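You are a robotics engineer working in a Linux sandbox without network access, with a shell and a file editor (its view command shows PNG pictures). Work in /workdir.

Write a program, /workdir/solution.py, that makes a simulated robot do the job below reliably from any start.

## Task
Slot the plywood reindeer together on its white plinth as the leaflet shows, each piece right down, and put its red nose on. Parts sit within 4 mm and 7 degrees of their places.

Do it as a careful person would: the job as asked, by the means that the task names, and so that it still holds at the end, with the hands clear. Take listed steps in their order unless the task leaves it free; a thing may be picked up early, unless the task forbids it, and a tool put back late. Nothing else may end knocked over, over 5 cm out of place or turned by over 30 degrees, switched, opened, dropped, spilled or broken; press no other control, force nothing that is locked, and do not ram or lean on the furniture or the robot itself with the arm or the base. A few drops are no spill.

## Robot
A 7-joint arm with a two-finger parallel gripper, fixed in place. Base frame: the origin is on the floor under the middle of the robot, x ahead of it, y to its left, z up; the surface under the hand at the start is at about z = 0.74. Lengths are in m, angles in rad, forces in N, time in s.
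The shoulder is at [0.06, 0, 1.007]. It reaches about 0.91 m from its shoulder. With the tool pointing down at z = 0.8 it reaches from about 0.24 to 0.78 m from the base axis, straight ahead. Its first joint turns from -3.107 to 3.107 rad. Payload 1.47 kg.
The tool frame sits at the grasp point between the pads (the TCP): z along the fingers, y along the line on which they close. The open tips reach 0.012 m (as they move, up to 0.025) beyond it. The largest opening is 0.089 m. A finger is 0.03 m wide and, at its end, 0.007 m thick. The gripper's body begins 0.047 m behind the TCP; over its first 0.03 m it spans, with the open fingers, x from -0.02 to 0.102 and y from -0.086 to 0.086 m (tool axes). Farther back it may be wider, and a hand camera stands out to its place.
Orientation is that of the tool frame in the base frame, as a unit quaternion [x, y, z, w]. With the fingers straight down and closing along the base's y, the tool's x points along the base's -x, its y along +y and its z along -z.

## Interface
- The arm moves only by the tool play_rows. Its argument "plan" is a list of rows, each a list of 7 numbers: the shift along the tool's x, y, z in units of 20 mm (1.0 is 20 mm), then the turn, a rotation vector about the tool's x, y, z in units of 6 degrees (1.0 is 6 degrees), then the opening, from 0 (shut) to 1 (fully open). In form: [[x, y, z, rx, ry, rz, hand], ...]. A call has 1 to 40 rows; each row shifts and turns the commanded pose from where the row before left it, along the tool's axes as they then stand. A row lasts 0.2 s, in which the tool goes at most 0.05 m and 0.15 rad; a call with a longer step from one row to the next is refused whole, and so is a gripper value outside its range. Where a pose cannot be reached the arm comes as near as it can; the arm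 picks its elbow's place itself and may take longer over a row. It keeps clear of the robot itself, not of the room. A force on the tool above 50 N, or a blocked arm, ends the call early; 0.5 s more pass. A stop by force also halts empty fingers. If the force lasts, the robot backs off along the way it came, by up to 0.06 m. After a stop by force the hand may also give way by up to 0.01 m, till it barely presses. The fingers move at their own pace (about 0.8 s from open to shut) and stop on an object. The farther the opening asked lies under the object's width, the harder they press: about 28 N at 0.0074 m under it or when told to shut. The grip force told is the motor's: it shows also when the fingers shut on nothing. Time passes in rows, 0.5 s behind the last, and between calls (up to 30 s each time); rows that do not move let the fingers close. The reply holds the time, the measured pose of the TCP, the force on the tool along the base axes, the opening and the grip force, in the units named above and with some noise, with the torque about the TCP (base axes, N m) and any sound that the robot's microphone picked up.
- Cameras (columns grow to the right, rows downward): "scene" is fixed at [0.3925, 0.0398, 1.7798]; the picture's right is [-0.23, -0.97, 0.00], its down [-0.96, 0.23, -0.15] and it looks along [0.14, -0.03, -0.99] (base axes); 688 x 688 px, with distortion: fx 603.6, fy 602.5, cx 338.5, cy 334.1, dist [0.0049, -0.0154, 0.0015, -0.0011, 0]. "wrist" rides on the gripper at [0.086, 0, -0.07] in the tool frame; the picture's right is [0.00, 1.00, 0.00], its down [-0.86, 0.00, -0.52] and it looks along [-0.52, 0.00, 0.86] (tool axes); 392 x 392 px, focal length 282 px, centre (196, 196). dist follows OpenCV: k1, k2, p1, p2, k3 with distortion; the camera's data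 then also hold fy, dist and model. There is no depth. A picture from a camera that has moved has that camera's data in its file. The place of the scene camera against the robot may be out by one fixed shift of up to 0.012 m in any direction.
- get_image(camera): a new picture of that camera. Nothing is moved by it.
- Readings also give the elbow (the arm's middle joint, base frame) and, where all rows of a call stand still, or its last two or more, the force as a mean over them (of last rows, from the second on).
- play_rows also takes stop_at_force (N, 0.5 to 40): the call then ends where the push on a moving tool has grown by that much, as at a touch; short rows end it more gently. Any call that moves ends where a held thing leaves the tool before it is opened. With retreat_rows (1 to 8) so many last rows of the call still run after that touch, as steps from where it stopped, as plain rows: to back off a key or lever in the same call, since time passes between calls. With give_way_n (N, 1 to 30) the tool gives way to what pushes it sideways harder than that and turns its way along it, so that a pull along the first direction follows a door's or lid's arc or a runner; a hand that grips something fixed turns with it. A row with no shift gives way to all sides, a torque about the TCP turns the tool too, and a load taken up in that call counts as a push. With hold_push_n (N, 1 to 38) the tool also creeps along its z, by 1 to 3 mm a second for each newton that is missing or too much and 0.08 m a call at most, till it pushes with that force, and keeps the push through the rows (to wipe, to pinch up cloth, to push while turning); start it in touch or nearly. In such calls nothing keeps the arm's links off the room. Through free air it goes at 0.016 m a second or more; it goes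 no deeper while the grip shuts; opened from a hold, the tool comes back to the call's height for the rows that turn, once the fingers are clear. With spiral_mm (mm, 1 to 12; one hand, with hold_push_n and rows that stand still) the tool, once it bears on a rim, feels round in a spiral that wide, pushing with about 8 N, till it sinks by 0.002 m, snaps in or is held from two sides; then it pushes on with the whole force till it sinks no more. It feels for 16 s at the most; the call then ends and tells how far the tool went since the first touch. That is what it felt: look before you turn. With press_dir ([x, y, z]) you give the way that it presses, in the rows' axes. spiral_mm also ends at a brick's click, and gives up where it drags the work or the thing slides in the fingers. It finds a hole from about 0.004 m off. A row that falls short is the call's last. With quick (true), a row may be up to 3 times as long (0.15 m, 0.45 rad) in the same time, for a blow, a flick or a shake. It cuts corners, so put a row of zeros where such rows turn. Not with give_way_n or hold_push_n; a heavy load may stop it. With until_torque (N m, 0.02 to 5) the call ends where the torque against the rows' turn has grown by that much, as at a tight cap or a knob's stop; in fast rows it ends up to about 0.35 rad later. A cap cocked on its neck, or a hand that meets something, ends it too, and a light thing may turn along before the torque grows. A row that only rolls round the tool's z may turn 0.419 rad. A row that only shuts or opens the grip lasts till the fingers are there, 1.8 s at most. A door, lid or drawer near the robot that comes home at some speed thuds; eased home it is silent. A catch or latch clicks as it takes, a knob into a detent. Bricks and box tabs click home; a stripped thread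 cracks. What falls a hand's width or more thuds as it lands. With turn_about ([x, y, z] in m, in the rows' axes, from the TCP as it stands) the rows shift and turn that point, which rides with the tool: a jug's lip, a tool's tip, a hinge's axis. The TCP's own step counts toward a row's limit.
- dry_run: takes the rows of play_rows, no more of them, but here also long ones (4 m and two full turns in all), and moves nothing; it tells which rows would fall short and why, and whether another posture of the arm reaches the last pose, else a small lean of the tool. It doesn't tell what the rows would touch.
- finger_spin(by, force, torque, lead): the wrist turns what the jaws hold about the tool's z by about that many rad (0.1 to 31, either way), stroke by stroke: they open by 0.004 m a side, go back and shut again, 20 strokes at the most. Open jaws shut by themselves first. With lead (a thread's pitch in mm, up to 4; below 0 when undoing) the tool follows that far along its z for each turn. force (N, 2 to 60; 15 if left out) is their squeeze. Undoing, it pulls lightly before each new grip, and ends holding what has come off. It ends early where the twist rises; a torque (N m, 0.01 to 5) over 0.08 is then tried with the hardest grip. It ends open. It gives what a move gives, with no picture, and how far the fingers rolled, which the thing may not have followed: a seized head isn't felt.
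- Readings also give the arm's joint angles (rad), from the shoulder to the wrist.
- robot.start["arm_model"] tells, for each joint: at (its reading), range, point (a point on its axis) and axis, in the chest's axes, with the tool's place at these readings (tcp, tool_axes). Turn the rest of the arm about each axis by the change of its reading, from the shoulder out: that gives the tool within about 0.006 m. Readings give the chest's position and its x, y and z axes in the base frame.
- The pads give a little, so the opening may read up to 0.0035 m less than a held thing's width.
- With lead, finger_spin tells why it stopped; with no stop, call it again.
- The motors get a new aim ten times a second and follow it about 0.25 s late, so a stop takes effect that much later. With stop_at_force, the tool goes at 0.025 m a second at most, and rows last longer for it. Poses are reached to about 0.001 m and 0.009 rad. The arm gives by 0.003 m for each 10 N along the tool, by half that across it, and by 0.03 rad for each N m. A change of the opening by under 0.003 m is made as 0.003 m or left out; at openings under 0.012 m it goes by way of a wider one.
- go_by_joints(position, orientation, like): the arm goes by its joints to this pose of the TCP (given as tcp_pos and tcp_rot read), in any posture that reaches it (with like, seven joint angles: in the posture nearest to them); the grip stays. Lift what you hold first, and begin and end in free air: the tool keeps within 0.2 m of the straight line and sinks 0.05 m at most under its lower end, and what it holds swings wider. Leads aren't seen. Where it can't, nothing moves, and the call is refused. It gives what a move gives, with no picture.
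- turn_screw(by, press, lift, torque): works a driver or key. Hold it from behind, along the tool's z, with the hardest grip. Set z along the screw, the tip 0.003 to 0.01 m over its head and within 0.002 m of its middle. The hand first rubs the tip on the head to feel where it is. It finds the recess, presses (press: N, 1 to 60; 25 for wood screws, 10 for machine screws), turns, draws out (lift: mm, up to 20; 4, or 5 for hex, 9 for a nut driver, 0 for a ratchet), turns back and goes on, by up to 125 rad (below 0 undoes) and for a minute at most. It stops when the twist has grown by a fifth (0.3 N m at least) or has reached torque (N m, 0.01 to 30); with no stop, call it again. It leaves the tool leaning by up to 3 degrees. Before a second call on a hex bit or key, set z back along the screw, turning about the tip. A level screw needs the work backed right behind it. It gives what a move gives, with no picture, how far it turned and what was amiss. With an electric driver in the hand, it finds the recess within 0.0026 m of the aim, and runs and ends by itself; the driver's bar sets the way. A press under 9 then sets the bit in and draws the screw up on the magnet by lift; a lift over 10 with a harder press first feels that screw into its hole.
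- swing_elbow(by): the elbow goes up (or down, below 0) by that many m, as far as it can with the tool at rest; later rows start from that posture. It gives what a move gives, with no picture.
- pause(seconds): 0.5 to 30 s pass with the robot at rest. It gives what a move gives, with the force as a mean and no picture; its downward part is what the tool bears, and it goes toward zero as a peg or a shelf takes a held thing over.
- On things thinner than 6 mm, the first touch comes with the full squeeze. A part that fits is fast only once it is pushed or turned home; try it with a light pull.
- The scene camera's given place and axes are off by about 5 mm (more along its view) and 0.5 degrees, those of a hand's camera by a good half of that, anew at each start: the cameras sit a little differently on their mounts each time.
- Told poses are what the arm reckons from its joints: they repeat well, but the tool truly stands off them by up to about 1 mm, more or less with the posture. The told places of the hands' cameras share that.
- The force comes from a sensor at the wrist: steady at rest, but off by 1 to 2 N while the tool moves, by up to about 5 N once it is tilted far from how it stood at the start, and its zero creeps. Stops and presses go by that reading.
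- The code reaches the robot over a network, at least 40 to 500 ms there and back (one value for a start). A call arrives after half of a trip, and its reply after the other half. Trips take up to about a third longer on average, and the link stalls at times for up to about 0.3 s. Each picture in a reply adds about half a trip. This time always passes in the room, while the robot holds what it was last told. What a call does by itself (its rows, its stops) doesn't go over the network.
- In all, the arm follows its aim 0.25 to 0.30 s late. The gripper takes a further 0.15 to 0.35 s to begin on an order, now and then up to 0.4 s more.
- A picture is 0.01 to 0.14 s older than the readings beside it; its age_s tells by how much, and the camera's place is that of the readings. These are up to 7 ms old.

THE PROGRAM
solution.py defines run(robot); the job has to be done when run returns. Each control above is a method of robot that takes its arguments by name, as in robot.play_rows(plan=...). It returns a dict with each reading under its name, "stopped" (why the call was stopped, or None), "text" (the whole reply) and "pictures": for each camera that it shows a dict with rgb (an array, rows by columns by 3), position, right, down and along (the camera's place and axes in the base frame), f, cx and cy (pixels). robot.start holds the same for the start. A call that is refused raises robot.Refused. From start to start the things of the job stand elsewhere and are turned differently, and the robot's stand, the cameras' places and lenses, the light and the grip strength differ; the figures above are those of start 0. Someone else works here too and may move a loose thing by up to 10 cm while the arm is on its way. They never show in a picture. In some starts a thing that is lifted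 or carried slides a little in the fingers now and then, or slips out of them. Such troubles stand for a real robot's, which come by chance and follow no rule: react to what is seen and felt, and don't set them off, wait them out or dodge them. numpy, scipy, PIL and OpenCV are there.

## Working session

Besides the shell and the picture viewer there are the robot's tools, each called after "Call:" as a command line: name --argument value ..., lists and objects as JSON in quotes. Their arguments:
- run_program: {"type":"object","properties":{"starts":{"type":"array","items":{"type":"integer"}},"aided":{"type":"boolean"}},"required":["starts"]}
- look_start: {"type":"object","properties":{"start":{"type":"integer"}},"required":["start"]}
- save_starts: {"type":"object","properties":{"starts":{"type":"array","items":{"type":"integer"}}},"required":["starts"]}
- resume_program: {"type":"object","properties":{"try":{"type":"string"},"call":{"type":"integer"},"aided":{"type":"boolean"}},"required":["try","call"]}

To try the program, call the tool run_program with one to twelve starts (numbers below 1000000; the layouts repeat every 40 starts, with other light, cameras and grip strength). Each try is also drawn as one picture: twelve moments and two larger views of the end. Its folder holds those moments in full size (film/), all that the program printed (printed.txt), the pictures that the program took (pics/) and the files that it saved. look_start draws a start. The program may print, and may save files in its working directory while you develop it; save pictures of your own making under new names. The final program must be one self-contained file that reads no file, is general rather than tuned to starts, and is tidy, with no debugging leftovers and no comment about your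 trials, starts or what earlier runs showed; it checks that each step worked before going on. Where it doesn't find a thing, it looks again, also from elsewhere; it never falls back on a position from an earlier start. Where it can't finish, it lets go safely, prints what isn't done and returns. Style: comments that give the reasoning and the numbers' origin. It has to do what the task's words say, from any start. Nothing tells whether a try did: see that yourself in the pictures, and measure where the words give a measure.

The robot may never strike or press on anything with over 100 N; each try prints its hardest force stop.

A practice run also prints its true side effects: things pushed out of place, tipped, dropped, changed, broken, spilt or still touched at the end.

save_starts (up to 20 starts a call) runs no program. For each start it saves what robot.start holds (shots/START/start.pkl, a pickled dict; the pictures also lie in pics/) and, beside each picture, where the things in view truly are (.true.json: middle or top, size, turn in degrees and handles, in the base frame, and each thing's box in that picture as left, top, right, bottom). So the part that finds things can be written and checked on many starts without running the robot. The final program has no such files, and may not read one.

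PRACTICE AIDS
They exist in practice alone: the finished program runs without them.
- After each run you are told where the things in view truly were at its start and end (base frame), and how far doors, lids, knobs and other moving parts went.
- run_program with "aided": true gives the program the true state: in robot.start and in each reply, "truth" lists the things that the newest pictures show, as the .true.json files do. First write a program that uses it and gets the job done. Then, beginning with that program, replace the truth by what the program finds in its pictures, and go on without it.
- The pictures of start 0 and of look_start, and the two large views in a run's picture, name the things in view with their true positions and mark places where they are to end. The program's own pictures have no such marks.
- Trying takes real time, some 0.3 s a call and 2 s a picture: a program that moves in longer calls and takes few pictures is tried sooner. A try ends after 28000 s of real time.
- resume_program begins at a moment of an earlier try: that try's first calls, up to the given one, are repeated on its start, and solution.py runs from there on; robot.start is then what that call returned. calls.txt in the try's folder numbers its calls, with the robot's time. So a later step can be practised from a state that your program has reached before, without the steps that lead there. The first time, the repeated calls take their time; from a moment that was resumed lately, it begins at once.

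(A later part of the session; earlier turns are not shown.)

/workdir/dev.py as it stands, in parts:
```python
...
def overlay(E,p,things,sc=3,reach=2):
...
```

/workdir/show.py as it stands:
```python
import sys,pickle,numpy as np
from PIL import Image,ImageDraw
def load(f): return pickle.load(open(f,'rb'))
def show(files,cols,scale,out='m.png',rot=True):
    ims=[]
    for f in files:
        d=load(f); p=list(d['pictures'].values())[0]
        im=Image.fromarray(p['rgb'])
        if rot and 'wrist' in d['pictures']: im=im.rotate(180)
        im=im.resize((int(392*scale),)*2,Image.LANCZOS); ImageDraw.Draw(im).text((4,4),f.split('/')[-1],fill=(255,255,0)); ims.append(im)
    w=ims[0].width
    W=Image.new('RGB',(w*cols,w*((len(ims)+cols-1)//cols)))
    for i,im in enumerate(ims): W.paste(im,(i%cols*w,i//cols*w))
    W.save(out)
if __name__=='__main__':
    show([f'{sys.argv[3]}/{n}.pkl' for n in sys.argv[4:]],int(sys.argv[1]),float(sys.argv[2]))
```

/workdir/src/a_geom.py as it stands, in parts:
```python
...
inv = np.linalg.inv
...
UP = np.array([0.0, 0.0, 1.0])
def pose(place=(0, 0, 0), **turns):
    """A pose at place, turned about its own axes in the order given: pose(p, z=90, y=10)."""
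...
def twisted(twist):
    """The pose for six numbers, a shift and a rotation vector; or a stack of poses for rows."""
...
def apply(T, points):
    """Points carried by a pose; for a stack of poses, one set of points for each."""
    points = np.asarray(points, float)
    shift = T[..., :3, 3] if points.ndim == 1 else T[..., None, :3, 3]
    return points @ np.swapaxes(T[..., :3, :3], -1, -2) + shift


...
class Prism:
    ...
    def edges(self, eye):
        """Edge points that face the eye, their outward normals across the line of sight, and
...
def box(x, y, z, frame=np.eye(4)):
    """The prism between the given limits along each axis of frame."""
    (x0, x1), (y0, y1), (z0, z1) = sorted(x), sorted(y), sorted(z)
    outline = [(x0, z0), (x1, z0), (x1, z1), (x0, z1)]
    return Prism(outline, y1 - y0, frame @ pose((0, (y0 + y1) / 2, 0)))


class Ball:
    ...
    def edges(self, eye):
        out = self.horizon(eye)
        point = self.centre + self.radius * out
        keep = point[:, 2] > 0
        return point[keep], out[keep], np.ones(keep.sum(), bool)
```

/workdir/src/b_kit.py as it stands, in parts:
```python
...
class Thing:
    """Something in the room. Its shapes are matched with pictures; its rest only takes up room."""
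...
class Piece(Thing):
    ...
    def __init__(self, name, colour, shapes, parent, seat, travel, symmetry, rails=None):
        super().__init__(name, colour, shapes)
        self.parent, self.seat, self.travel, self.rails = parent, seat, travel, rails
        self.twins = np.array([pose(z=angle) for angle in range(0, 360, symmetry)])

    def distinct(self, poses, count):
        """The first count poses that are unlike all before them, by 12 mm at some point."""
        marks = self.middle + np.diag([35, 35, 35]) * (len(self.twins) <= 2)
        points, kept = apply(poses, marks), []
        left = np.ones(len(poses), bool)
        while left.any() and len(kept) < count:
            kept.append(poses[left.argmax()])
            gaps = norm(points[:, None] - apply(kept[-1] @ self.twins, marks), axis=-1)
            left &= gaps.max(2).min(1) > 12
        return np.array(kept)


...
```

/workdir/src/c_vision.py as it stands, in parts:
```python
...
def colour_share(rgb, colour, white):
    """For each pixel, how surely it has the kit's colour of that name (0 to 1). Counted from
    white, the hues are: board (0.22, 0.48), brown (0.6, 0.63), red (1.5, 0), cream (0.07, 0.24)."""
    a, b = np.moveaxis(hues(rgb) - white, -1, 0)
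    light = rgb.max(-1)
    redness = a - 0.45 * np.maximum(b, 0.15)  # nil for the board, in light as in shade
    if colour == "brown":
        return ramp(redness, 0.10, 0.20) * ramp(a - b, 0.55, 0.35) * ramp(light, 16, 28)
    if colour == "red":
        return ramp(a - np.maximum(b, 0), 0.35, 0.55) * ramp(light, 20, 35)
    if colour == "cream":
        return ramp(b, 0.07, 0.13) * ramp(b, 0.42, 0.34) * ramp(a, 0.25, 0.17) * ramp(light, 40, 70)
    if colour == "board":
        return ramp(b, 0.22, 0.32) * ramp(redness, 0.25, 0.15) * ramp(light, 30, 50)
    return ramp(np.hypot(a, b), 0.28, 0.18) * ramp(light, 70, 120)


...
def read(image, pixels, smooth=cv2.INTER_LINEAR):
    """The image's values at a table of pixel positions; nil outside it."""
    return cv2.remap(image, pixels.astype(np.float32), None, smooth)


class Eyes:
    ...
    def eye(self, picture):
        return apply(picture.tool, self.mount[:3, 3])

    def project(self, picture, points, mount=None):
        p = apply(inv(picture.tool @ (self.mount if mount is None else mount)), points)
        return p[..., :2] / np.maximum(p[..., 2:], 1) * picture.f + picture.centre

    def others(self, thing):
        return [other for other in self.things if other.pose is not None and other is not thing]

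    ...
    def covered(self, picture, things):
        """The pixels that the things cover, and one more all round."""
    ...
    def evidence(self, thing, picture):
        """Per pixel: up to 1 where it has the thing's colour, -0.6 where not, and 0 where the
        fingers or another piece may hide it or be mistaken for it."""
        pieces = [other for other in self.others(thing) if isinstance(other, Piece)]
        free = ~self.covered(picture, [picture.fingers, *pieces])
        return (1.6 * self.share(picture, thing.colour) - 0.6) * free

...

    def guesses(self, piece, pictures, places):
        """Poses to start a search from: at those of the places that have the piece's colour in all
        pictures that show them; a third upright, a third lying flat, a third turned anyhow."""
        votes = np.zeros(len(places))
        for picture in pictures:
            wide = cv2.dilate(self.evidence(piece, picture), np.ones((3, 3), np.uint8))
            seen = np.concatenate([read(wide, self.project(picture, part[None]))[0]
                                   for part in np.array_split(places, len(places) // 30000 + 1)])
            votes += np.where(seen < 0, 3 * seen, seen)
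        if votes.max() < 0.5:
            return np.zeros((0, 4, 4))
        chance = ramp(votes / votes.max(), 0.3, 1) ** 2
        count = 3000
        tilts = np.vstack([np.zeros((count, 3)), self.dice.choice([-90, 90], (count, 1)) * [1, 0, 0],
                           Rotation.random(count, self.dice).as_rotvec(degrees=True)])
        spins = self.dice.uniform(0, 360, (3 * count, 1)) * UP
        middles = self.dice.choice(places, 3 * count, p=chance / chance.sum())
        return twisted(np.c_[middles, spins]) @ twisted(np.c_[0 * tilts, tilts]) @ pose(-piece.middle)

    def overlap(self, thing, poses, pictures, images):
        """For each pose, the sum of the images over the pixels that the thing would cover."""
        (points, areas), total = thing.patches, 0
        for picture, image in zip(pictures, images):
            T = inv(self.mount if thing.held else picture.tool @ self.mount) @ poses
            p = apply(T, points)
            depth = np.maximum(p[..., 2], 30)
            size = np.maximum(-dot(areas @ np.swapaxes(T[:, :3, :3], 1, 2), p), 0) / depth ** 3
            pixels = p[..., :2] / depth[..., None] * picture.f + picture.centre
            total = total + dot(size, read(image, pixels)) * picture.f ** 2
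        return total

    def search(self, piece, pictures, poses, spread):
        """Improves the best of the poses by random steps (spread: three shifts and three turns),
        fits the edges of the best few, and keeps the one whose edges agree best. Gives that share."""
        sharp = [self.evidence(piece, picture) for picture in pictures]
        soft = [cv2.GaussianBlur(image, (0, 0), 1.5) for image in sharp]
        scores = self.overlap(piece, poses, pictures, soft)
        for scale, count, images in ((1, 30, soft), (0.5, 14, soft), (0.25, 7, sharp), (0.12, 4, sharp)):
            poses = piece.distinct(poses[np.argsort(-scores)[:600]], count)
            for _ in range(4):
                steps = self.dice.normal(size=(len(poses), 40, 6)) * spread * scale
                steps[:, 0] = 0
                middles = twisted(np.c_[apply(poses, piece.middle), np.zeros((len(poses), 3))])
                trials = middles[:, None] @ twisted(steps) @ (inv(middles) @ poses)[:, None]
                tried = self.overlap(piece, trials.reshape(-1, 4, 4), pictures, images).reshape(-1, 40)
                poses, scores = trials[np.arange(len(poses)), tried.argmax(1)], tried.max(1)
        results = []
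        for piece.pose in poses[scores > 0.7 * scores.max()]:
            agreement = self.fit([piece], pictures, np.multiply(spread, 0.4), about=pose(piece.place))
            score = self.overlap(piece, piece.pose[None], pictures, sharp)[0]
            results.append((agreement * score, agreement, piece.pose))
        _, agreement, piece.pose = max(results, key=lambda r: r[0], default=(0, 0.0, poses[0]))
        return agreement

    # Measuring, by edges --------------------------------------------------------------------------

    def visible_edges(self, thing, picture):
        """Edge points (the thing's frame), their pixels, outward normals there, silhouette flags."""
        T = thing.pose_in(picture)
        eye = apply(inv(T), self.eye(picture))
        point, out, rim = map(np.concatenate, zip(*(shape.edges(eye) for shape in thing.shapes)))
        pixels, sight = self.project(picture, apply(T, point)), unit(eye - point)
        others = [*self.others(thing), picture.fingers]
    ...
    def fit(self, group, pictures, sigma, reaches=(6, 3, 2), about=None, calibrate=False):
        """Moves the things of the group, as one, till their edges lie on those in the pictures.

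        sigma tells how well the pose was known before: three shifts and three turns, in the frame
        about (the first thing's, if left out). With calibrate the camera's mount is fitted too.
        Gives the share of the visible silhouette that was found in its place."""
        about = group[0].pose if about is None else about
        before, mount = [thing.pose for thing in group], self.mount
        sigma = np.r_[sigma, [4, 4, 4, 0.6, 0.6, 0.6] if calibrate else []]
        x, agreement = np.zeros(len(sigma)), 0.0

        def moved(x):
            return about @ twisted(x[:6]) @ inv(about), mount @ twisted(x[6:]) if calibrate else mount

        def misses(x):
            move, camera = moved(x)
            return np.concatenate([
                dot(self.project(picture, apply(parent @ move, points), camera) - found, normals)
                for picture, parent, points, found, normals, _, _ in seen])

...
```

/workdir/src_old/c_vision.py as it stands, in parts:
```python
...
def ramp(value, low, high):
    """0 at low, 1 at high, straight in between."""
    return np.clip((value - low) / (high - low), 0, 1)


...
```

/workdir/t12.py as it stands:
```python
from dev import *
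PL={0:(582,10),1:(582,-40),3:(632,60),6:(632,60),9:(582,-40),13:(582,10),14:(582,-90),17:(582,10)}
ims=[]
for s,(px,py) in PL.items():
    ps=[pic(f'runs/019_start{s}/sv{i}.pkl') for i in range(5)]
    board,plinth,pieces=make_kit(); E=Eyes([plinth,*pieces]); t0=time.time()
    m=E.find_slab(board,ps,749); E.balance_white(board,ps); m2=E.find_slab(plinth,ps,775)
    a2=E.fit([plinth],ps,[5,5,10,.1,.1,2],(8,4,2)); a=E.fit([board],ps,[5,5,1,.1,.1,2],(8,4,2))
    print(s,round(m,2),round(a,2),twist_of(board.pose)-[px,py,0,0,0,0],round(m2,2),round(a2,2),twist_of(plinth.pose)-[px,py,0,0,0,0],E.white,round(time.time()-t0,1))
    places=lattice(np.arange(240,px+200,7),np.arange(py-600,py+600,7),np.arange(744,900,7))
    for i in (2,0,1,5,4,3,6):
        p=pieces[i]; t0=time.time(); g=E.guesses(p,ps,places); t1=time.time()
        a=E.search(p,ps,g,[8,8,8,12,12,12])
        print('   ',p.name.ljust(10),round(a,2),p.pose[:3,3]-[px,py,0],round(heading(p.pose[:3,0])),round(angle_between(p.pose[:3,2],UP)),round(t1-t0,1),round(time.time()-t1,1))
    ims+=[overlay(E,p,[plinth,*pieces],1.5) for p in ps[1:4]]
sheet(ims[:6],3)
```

View /workdir/m.png

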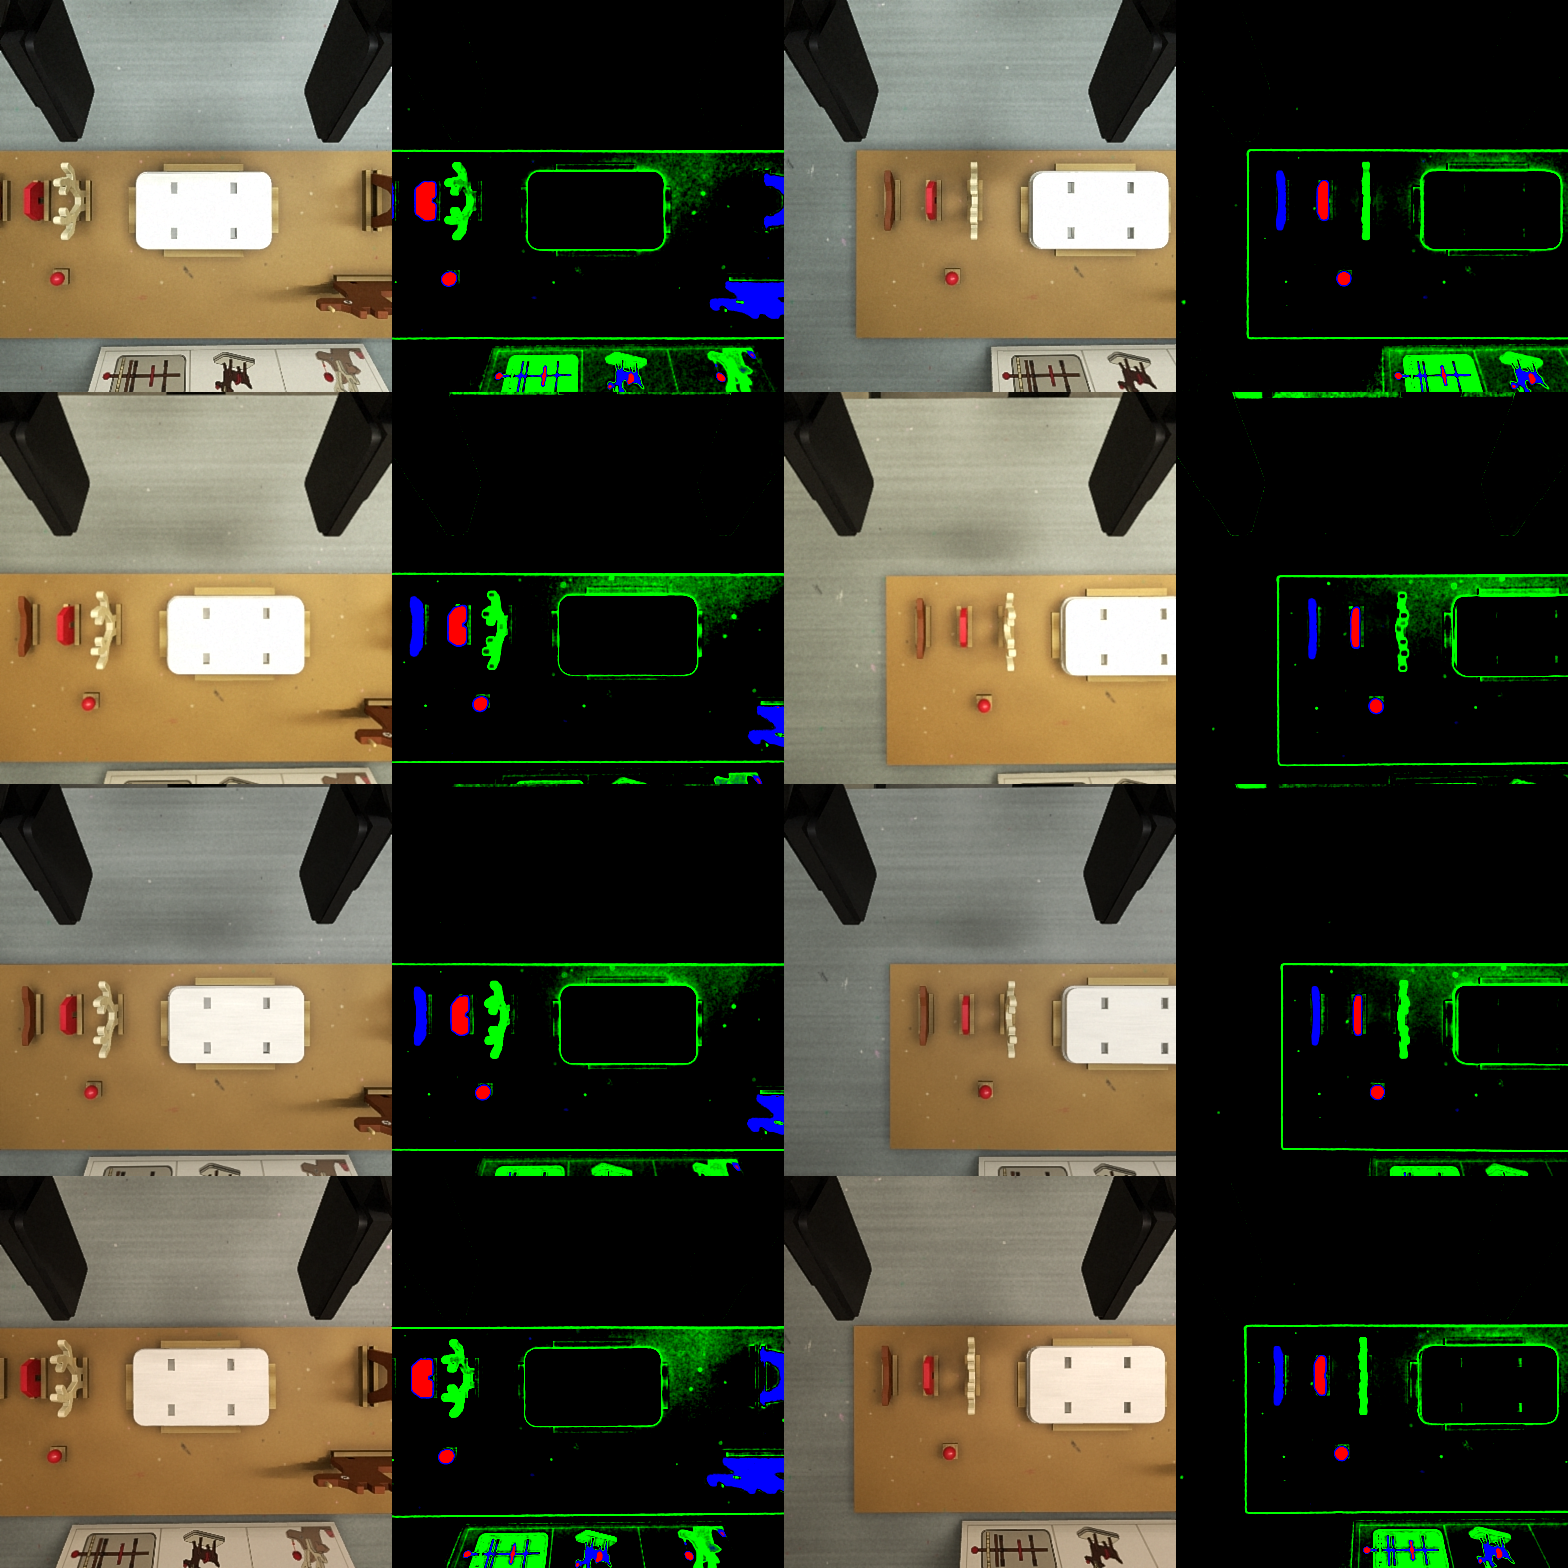

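```bash
cd /workdir && python3 - <<'E'
s=open('/workdir/src/c_vision.py').read()
s=s.replace('''        return ramp(b, 0.07, 0.13) * ramp(b, 0.42, 0.34) * ramp(a, 0.25, 0.17) * ramp(light, 40, 70)
''','''        yellow = b + white[1] * ramp(light, 235, 255)  # overexposure takes the cast away
        return ramp(yellow, 0.07, 0.13) * ramp(b, 0.39, 0.32) * ramp(a, 0.21, 0.15) * ramp(light, 40, 70)
''')
s=s.replace('''        fingers or another piece may hide it or be mistaken for it."""
        pieces = [other for other in self.others(thing) if isinstance(other, Piece)]
        free = ~self.covered(picture, [picture.fingers, *pieces])
''','''        fingers, another piece or the leaflet may hide it or be mistaken for it."""
        rivals = [other for other in self.others(thing) if other.colour not in ("white", "board")]
        free = ~self.covered(picture, [picture.fingers, *rivals])
''')
a=s.index('    def guesses'); b=s.index('    def overlap')
s=s[:a]+'''    def guesses(self, piece, pictures, places):
        """Starts for a search, at those of the places that have the piece's colour in all pictures
        that show them: poses upright, lying flat and turned anyhow, each lot with its spread."""
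        votes = np.zeros(len(places))
        for picture in pictures:
            wide = cv2.dilate(self.evidence(piece, picture), np.ones((3, 3), np.uint8))
            seen = np.concatenate([read(wide, self.project(picture, part[None]))[0]
                                   for part in np.array_split(places, len(places) // 30000 + 1)])
            votes += np.where(seen < 0, 3 * seen, seen)
        if votes.max() < 0.5:
            return []
        chance, count, lots = ramp(votes / votes.max(), 0.3, 1) ** 2, 4000, []
        for tilts, sway in ((np.zeros((count, 3)), 0),
                            (self.dice.choice([-90, 90], (count, 1)) * [1, 0, 0], 0),
                            (Rotation.random(count, self.dice).as_rotvec(degrees=True), 12)):
            middles = self.dice.choice(places, count, p=chance / chance.sum())
            spins = twisted(np.c_[middles, self.dice.uniform(0, 360, (count, 1)) * UP])
            poses = spins @ twisted(np.c_[0 * tilts, tilts]) @ pose(-piece.middle)
            lots.append((poses, np.array([8, 8, 8, sway, sway, 12])))
        return lots if piece.flat else lots[:1]

'''+s[b:]
a=s.index('    def search'); b=s.index('    # Measuring')
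s=s[:a]+'''    def climb(self, piece, poses, spread, pictures, sharp):
        """Improves the best of the poses by ever smaller random steps about the piece's middle
        (spread: three shifts and three turns), and gives the few that end best."""
        soft = [cv2.GaussianBlur(image, (0, 0), 1.5) for image in sharp]
        scores = self.overlap(piece, poses, pictures, soft)
        for scale, count, images in ((1, 24, soft), (0.5, 12, soft), (0.25, 6, sharp), (0.12, 3, sharp)):
            poses = piece.distinct(poses[np.argsort(-scores)[:600]], count)
            for _ in range(4):
                steps = self.dice.normal(size=(len(poses), 40, 6)) * spread * scale
                steps[:, 0] = 0
                middles = twisted(np.c_[apply(poses, piece.middle), np.zeros((len(poses), 3))])
                trials = middles[:, None] @ twisted(steps) @ (inv(middles) @ poses)[:, None]
                tried = self.overlap(piece, trials.reshape(-1, 4, 4), pictures, images).reshape(-1, 40)
                poses, scores = trials[np.arange(len(poses)), tried.argmax(1)], tried.max(1)
        return poses[scores > 0.7 * scores.max()]

    def search(self, piece, pictures, lots):
        """Gives the piece the pose, reached from any of the lots of starts, that best agrees with
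        the pictures in both colour and edges. Gives the share of its edges that agree."""
        sharp = [self.evidence(piece, picture) for picture in pictures]
        results = [(0.0, 0.0, piece.pose)]
        for poses, spread in lots:
            for piece.pose in self.climb(piece, poses, spread, pictures, sharp):
                agreement = self.fit([piece], pictures, 0.4 * spread + 0.5, about=pose(piece.place))
                score = self.overlap(piece, piece.pose[None], pictures, sharp)[0]
                results.append((agreement * score, agreement, piece.pose))
        _, agreement, piece.pose = max(results, key=lambda result: result[0])
        return agreement

'''+s[b:]
s=s.replace('''        sigma = np.r_[sigma, [4, 4, 4, 0.6, 0.6, 0.6] if calibrate else []]
''','''        # A seventh unknown takes up glare, which moves all edges of a bright thing outward (px).
        sigma = np.r_[sigma, 0.2, [4, 4, 4, 0.6, 0.6, 0.6] if calibrate else []]
''').replace('twisted(x[6:]) if','twisted(x[7:]) if').replace('''- found, normals)
                for picture, parent, points, found, normals, _, _ in seen])''','''- found, normals)
                + x[6] * rim for picture, parent, points, found, normals, _, rim in seen])''')
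open('/workdir/src/c_vision.py','w').write(s)
s=open('/workdir/src/b_kit.py').read()
s=s.replace('''        self.twins = np.array''','''        self.flat = isinstance(shapes[0], Prism)
        self.twins = np.array''').replace('np.diag([35, 35, 35]) * (len(self.twins) <= 2)','35 * np.eye(3) * self.flat')
open('/workdir/src/b_kit.py','w').write(s)
s=open('/workdir/t12.py').read()
s=s.replace("a=E.search(p,ps,g,[8,8,8,12,12,12])","a=E.search(p,ps,g)").replace("    places=","    lf=Thing('leaflet',None,[],[box((-310,310),(0,4),(0,330),pose((0,152,-9),x=-35))],12); lf.pose=board.pose; E.things.append(lf)\n    places=").replace('overlay(E,p,[plinth,*pieces],1.5)','overlay(E,p,[plinth,*pieces],1.5)')
open('/workdir/t12.py','w').write(s)
E
python3 t12.py
```

```text
0 0.76 0.99 [ 54.56   1.26 749.01  -0.05  -0.08 -90.02] 0.93 0.98 [ -0.97   0.93 774.49  -0.02  -0.04 -90.07] [-0.01  0.01] 1.1
    body       0.85 [114.72 275.24 753.71] -90 1 0.1 1.8
    front legs 0.86 [-15.39 266.04 749.49] 0 0 0.1 1.3
    hind legs  0.91 [-15.46 326.96 748.07] 0 0 0.1 1.2
    antlers    0.78 [ -15.72 -189.02  749.83] 0 0 0.1 1.4
    ears       0.82 [ -15.49 -318.04  752.59] 0 0 0.1 1.1
    saddle     0.85 [ -15.9  -253.72  750.11] 0 1 0.1 1.3
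    nose       1.0 [ 104.43 -224.3   757.96] 73 0 0.1 0.2
1 0.77 1.0 [ 51.72   0.61 746.2   -0.06   0.1  -90.02] 0.9 0.97 [ -3.46   0.71 770.04  -0.02  -0.03 -90.1 ] [0.03 0.09] 1.0
    body       0.94 [112.88 275.92 746.11] -90 1 0.1 1.8
    front legs 0.89 [-18.03 265.39 745.77] 180 0 0.1 1.3
    hind legs  0.85 [-18.16 325.69 745.63] 180 0 0.1 1.2
    antlers    0.72 [ -18.32 -189.26  746.91] 0 0 0.1 1.4
    ears       0.86 [ -18.23 -318.24  749.66] 0 0 0.1 1.0
    saddle     0.84 [ -18.3  -254.56  746.39] -180 0 0.1 1.2
    nose       1.0 [ 101.58 -224.51  754.38] -27 0 0.1 0.2
3 0.73 0.98 [ 55.27   0.62 752.25  -0.04  -0.11 -90.02] 0.89 0.95 [  0.07  -0.06 777.44   0.02   0.02 -90.08] [0.03 0.13] 1.0
    body       0.79 [115.54 275.1  752.8 ] -90 0 0.1 1.7
    front legs 0.83 [-14.69 325.35 752.03] 0 0 0.1 1.3
    hind legs  0.87 [-14.45 265.87 751.63] 0 1 0.1 1.3
    antlers    0.69 [ -14.74 -189.24  752.82] 0 0 0.1 1.7
    ears       0.87 [ -15.08 -319.89  752.75] 0 0 0.1 1.1
    saddle     0.85 [ -14.76 -254.16  752.4 ] 0 1 0.1 1.3
    nose       1.0 [ 105.03 -224.96  760.57] 13 0 0.1 0.2
6 0.77 0.98 [ 51.55   2.1  748.19  -0.1    0.28 -89.88] 0.89 0.97 [ -2.75   2.14 771.54   0.03   0.03 -90.02] [0.04 0.04] 1.0
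    body       0.82 [112.36 277.47 751.39] -89 2 0.1 1.7
    front legs 0.86 [-19.17 326.7  748.82] 0 0 0.1 1.1
    hind legs  0.84 [-18.64 267.85 747.71] 1 1 0.1 1.2
    antlers    0.69 [-65.85 -24.18 783.27] 95 105 0.1 1.4
    ears       0.89 [ -17.49 -318.65  745.39] -180 0 0.1 1.0
    saddle     0.83 [ -17.64 -253.08  746.13] -180 0 0.1 1.1
    nose       0.96 [ 102.31 -223.1   754.08] 34 0 0.1 0.2
9 0.78 0.97 [ 55.46   0.2  747.72   0.03  -0.1  -89.92] 0.89 0.96 [  0.72  -0.67 769.63  -0.01  -0.02 -89.95] [0.   0.05] 1.0
    body       0.85 [116.24 274.29 746.17] -90 0 0.1 1.7
    front legs 0.87 [-14.26 263.98 745.94] 0 0 0.1 1.2
    hind legs  0.9 [-14.32 324.07 745.58] -180 0 0.1 1.2
    antlers    0.72 [ -13.69 -189.92  747.67] 180 0 0.1 1.3
    ears       0.91 [ -14.64 -319.17  750.62] 0 3 0.1 1.0
    saddle     0.85 [ -13.57 -254.83  748.77] 180 0 0.1 1.2
    nose       1.0 [ 105.88 -224.83  755.82] -19 0 0.1 0.2
13 0.8 0.89 [ 58.34   2.39 744.59   0.03   0.02 -89.99] 0.91 0.94 [  2.89   1.5  768.71  -0.02  -0.05 -90.09] [0.02 0.08] 1.0
    body       0.85 [119.21 277.62 745.25] -90 1 0.1 1.6
    front legs 0.85 [-11.78 266.87 743.85] -1 0 0.1 1.3
    hind legs  0.89 [-11.98 327.06 742.87] 0 0 0.1 1.1
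    antlers    0.96 [-252.57   56.18  857.87] 15 97 0.1 1.4
    ears       0.81 [ -13.77 -318.99  742.42] 0 5 0.1 1.0
    saddle     0.82 [ -13.53 -252.77  744.71] 0 7 0.1 1.2
    nose       0.97 [ 108.47 -222.48  751.93] 33 0 0.1 0.2
14 0.74 0.98 [ 52.22  -0.85 752.87   0.09   0.04 -90.05] 0.91 0.97 [ -2.86  -0.36 775.77  -0.02  -0.04 -90.  ] [-0.02  0.03] 1.0
    body       0.85 [114.04 274.08 752.81] -90 1 0.1 1.7
    front legs 0.85 [-17.48 324.9  752.12] 0 0 0.1 1.3
    hind legs  0.8 [-17.58 264.81 751.85] 0 0 0.1 1.2
    antlers    0.72 [ -18.35 -188.16  754.59] 180 2 0.1 1.3
    ears       0.86 [ -18.38 -320.54  752.14] 0 0 0.1 1.0
    saddle     0.76 [   0.65 -255.6   767.74] 5 72 0.1 1.1
    nose       1.0 [ 102.04 -226.08  760.14] 23 0 0.1 0.2
17 0.74 0.98 [ 56.23  -2.06 749.82  -0.1    0.02 -89.91] 0.89 0.91 [  0.67  -2.71 774.69  -0.06  -0.08 -89.7 ] [0.1 0.1] 1.0
    body       0.85 [116.61 273.99 750.1 ] -90 1 0.1 1.6
    front legs 0.85 [-14.79 263.01 748.72] 180 0 0.1 1.3
    hind legs  0.91 [-14.57 323.58 747.16] 0 0 0.1 1.1
    antlers    0.76 [ -13.69 -192.61  750.35] -180 1 0.1 1.3
    ears       0.87 [ -13.79 -321.18  754.7 ] -180 0 0.1 1.0
    saddle     0.89 [ -14.45 -257.55  751.64] 0 2 0.1 1.2
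    nose       1.0 [ 105.78 -227.06  758.86] -67 0 0.1 0.2
```

```bash
cd /workdir && grep -h -B1 -A1 "slid\|STOP" runs/015_start*/log.txt | cut -c1-260; for s in 0 1 2 3; do echo; cut -c1-170 runs/014_start$s/printed.txt | grep -i "left\|lost\|slid" ; done
```

```text
ears grip 20.6 [  0.   2. -22.] (-90.0, 1)
  slid 1 4.6 [ 0. -1. -0.] (-90.0, 0)
  slid 2 8.3 [-0. -0. -1.] (-90.0, 0)
  slid 3 9.7 [ 0. -0. -0.] (-90.0, 0)
antlers grip 21.0 [-2.  0.  1.] (-90.0, 1)
  slid 0 1.4 [ 1. -1. -1.] (-90.0, 2)
  slid 1 4.4 [ 2. -0. -0.] (-90.0, 2)
  slid 2 6.5 [ 1. -0. -1.] (-90.0, 2)
  slid 3 7.9 [ 1. -0. -1.] (-90.0, 2)
nose grip 21.2 [ -1.  -0. -16.] (-90.0, 0)
  slid 0 2.4 [-0.  0. -3.] (-90.0, 4)
  slid 1 5.8 [ 1.  0. -4.] (-90.0, 4)
  slid 2 8.0 [ 0. -0. -3.] (-90.0, 4)
  slid 3 9.0 [ 0.  0. -2.] (-90.0, 4)
end [('legs', [-1, 47, 814], -90.0, 0), ('legs', [-1, -43, 814], -90.0, 0), ('body', [-1, -21, 884], -90.0, 0), ('saddle', [-1, 10, 865], -90.0, 0), ('ears', [-1, -58, 940], -90.0, 0), ('antlers', [-1, -82, 967], -90.0, 0), ('nose', [-1, -121, 934], -91.0, 0),
--
leg1 grip 24.8 [ -0.   1. -34.] (-90.0, 1)
  slid 0 1.6 [0. 0. 0.] (-90.0, 0)
  slid 1 3.2 [1. 0. 1.] (-90.0, 0)
  slid 2 7.4 [1. 0. 1.] (-90.0, 0)
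  slid 3 9.2 [ 1.  0. -0.] (-90.0, 0)
leg2 grip 25.0 [  0.   1. -34.] (-90.0, 1)
  slid 0 1.5 [-0. -0.  0.] (-90.0, 0)
  slid 1 3.1 [ 0. -0. -1.] (-90.0, 0)
  slid 2 7.2 [ 0. -1.  0.] (-90.0, 0)
  slid 3 9.0 [ 1.  0. -0.] (-90.0, 0)
body grip 24.1 [ -1. -12.   8.] (-90.0, 0)
--
body grip 27.7 [ -0. -12.   8.] (-90.0, 1)
  slid 0 1.4 [-1.  0. -1.] (-90.0, 0)
  slid 1 3.6 [-0. -0.  0.] (-90.0, 0)
  slid 2 7.2 [ 0. -1. -1.] (-90.0, 0)
  slid 3 8.4 [-0.  0. -0.] (-90.0, 0)
saddle grip 27.8 [  2.   0. -27.] (-90.0, 0)
--
body grip 24.0 [ -0. -12.   8.] (-90.0, 1)
  slid 0 1.7 [-0. -0.  1.] (-90.0, 0)
  slid 1 4.2 [ 0. -0.  0.] (-90.0, 0)
  slid 2 8.1 [ 0. -0.  1.] (-90.0, 0)
  slid 3 9.6 [0. 0. 0.] (-90.0, 0)
saddle grip 24.1 [  2.  -0. -27.] (-90.0, 0)
--
saddle grip 27.8 [  1.  -0. -26.] (-90.0, 1)
  slid 0 1.7 [ 0.  0. -1.] (-90.0, 0)
  slid 1 4.9 [0. 1. 1.] (-90.0, 0)
  slid 2 8.9 [0. 1. 0.] (-90.0, 0)
  slid 3 11.8 [ 0. -0. -0.] (-90.0, 0)
ears grip 27.5 [  0.  -0. -20.] (-90.0, 1)
  slid 2 9.3 [ 0. -1. -1.] (-90.0, 0)
  slid 3 11.0 [ 1. -0. -0.] (-90.0, 0)
antlers grip 28.3 [0. 0. 2.] (-90.0, 1)
--
leg1 grip 28.2 [ -0.  -1. -34.] (-90.0, 0)
  slid 2 7.4 [ 1.  1. -5.] (-90.0, 0)
  slid 3 9.2 [-0.  1. -5.] (-90.0, 0)
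leg2 grip 27.7 [  1.   0. -33.] (-90.0, 0)
--
ears grip 28.0 [  0.   0. -20.] (-90.0, 1)
  slid 1 4.8 [-0. -1. -2.] (-90.0, 0)
  slid 2 8.6 [-1.  0. -3.] (-90.0, 0)
  slid 3 10.2 [-1. -0. -3.] (-90.0, 0)
antlers grip 27.9 [-2.  0.  2.] (-90.0, 1)
  slid 1 4.8 [  1.   0. -32.] (-90.0, 3)
  slid 2 7.0 [  2.  -0. -33.] (-90.0, 3)
  slid 3 8.6 [  1.  -0. -32.] (-90.0, 3)
nose grip 27.8 [  0.  -0. -15.] (-90.0, 0)
  STOP nose 1 4.2 [-11.   4. 172.] stopped in row 8: the held thing left the tool; th
  lost [('legs', [0, 45, 814], -90.0, 0), ('legs', [0, -45, 814], -90.0, 0), ('body', [0, -23, 884], -90.0, 0), ('saddle', [0, 8, 865], -90.0, 0), ('ears', [0, -60, 940], -90.0, 0), ('antlers', [0, -84, 967], -90.0, 0), ('nose', [-10, -129, 759], -22.0, 56), (
--
saddle grip 24.1 [  1.  -0. -28.] (-90.0, 1)
  slid 0 2.0 [1. 0. 0.] (-90.0, 0)
  slid 1 5.4 [-0.  0.  1.] (-90.0, 0)
  slid 2 9.7 [-0.  0.  0.] (-90.0, 0)
  slid 3 12.7 [1. 0. 0.] (-90.0, 0)
ears grip 23.7 [  1.  -1. -21.] (-90.0, 1)

STOP nose 1 141.9 [ 679.6 -212.6  903.4] [ 0.8 -0.2  0.1] [-0.1, -0.2, -0.4] [0.05, -0.01, 0.0] 0.0 21.1 stopped in row 4: the held thing left the tool; the commande 
stopped in row 4: the held thing left the tool; the commanded pose is now the measured one
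lost [('legs', [0, 45, 814], -90.0, 0), ('legs', [0, -45, 814], -90.0, 0), ('body', [0, -23, 884], -90.0, 0), ('saddle', [0, 8, 865], -91.0, 0), ('ears', [1, -60, 940], -

STOP ears 1 195.2 [ 567.2 -360.7  929.8] [ 0.2 -0.7 -0. ] [0.7, 0.4, -0.8] [-0.06, 0.09, -0.01] 0.0 19.6 stopped in row 4: the held thing left the tool; the commande 
stopped in row 4: the held thing left the tool; the commanded pose is now the measured one
lost [('legs', [0, 48, 814], -90.0, 4), ('legs', [1, -49, 814], -90.0, 4), ('body', [1, -5, 882], -90.0, 40), ('saddle', [1, -9, 874], -90.0, 16), ('ears', [14, -361, 753

STOP body 1 65.2 [697.5 172.8 985.9] [ 0.5  0.3 -0. ] [0.0, 0.2, -0.3] [-0.03, -0.01, -0.01] 0.0 16.9 stopped in row 4: the held thing left the tool; the commande 
stopped in row 4: the held thing left the tool; the commanded pose is now the measured one
lost [('legs', [0, 45, 814], -90.0, 0), ('legs', [0, -45, 814], -90.0, 0), ('body', [50, 253, 760], -92.0, 96), ('ears', [-15, -320, 764], -90.0, 0), ('leaflet', [317, 28

STOP ears 2 102.9 [ 631.3  -18.9 1019.8] [ 0.4 -0.  -0.2] [0.5, -0.4, 0.4] [0.03, 0.07, 0.0] 0.0 19.1 stopped in row 9: the held thing left the tool; the commande 
stopped in row 9: the held thing left the tool; the commanded pose is now the measured one
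lost [('legs', [0, 45, 814], -90.0, 0), ('legs', [0, -45, 814], -90.0, 0), ('body', [1, -23, 884], -90.0, 0), ('saddle', [1, 8, 865], -91.0, 0), ('ears', [-5, -168, 759],
```

```bash
cd /workdir && python3 - <<'E'
from show import show
show([f'runs/015_start8/{n}_{w}.pkl' for w in('grip','w3') for n in ('leg1','body','saddle','ears','antlers')]+[f'runs/015_start9/{n}_w1.pkl' for n in ('leg2','body','saddle','ears','nose')],5,0.95)
E
```

```text
(no output)
```

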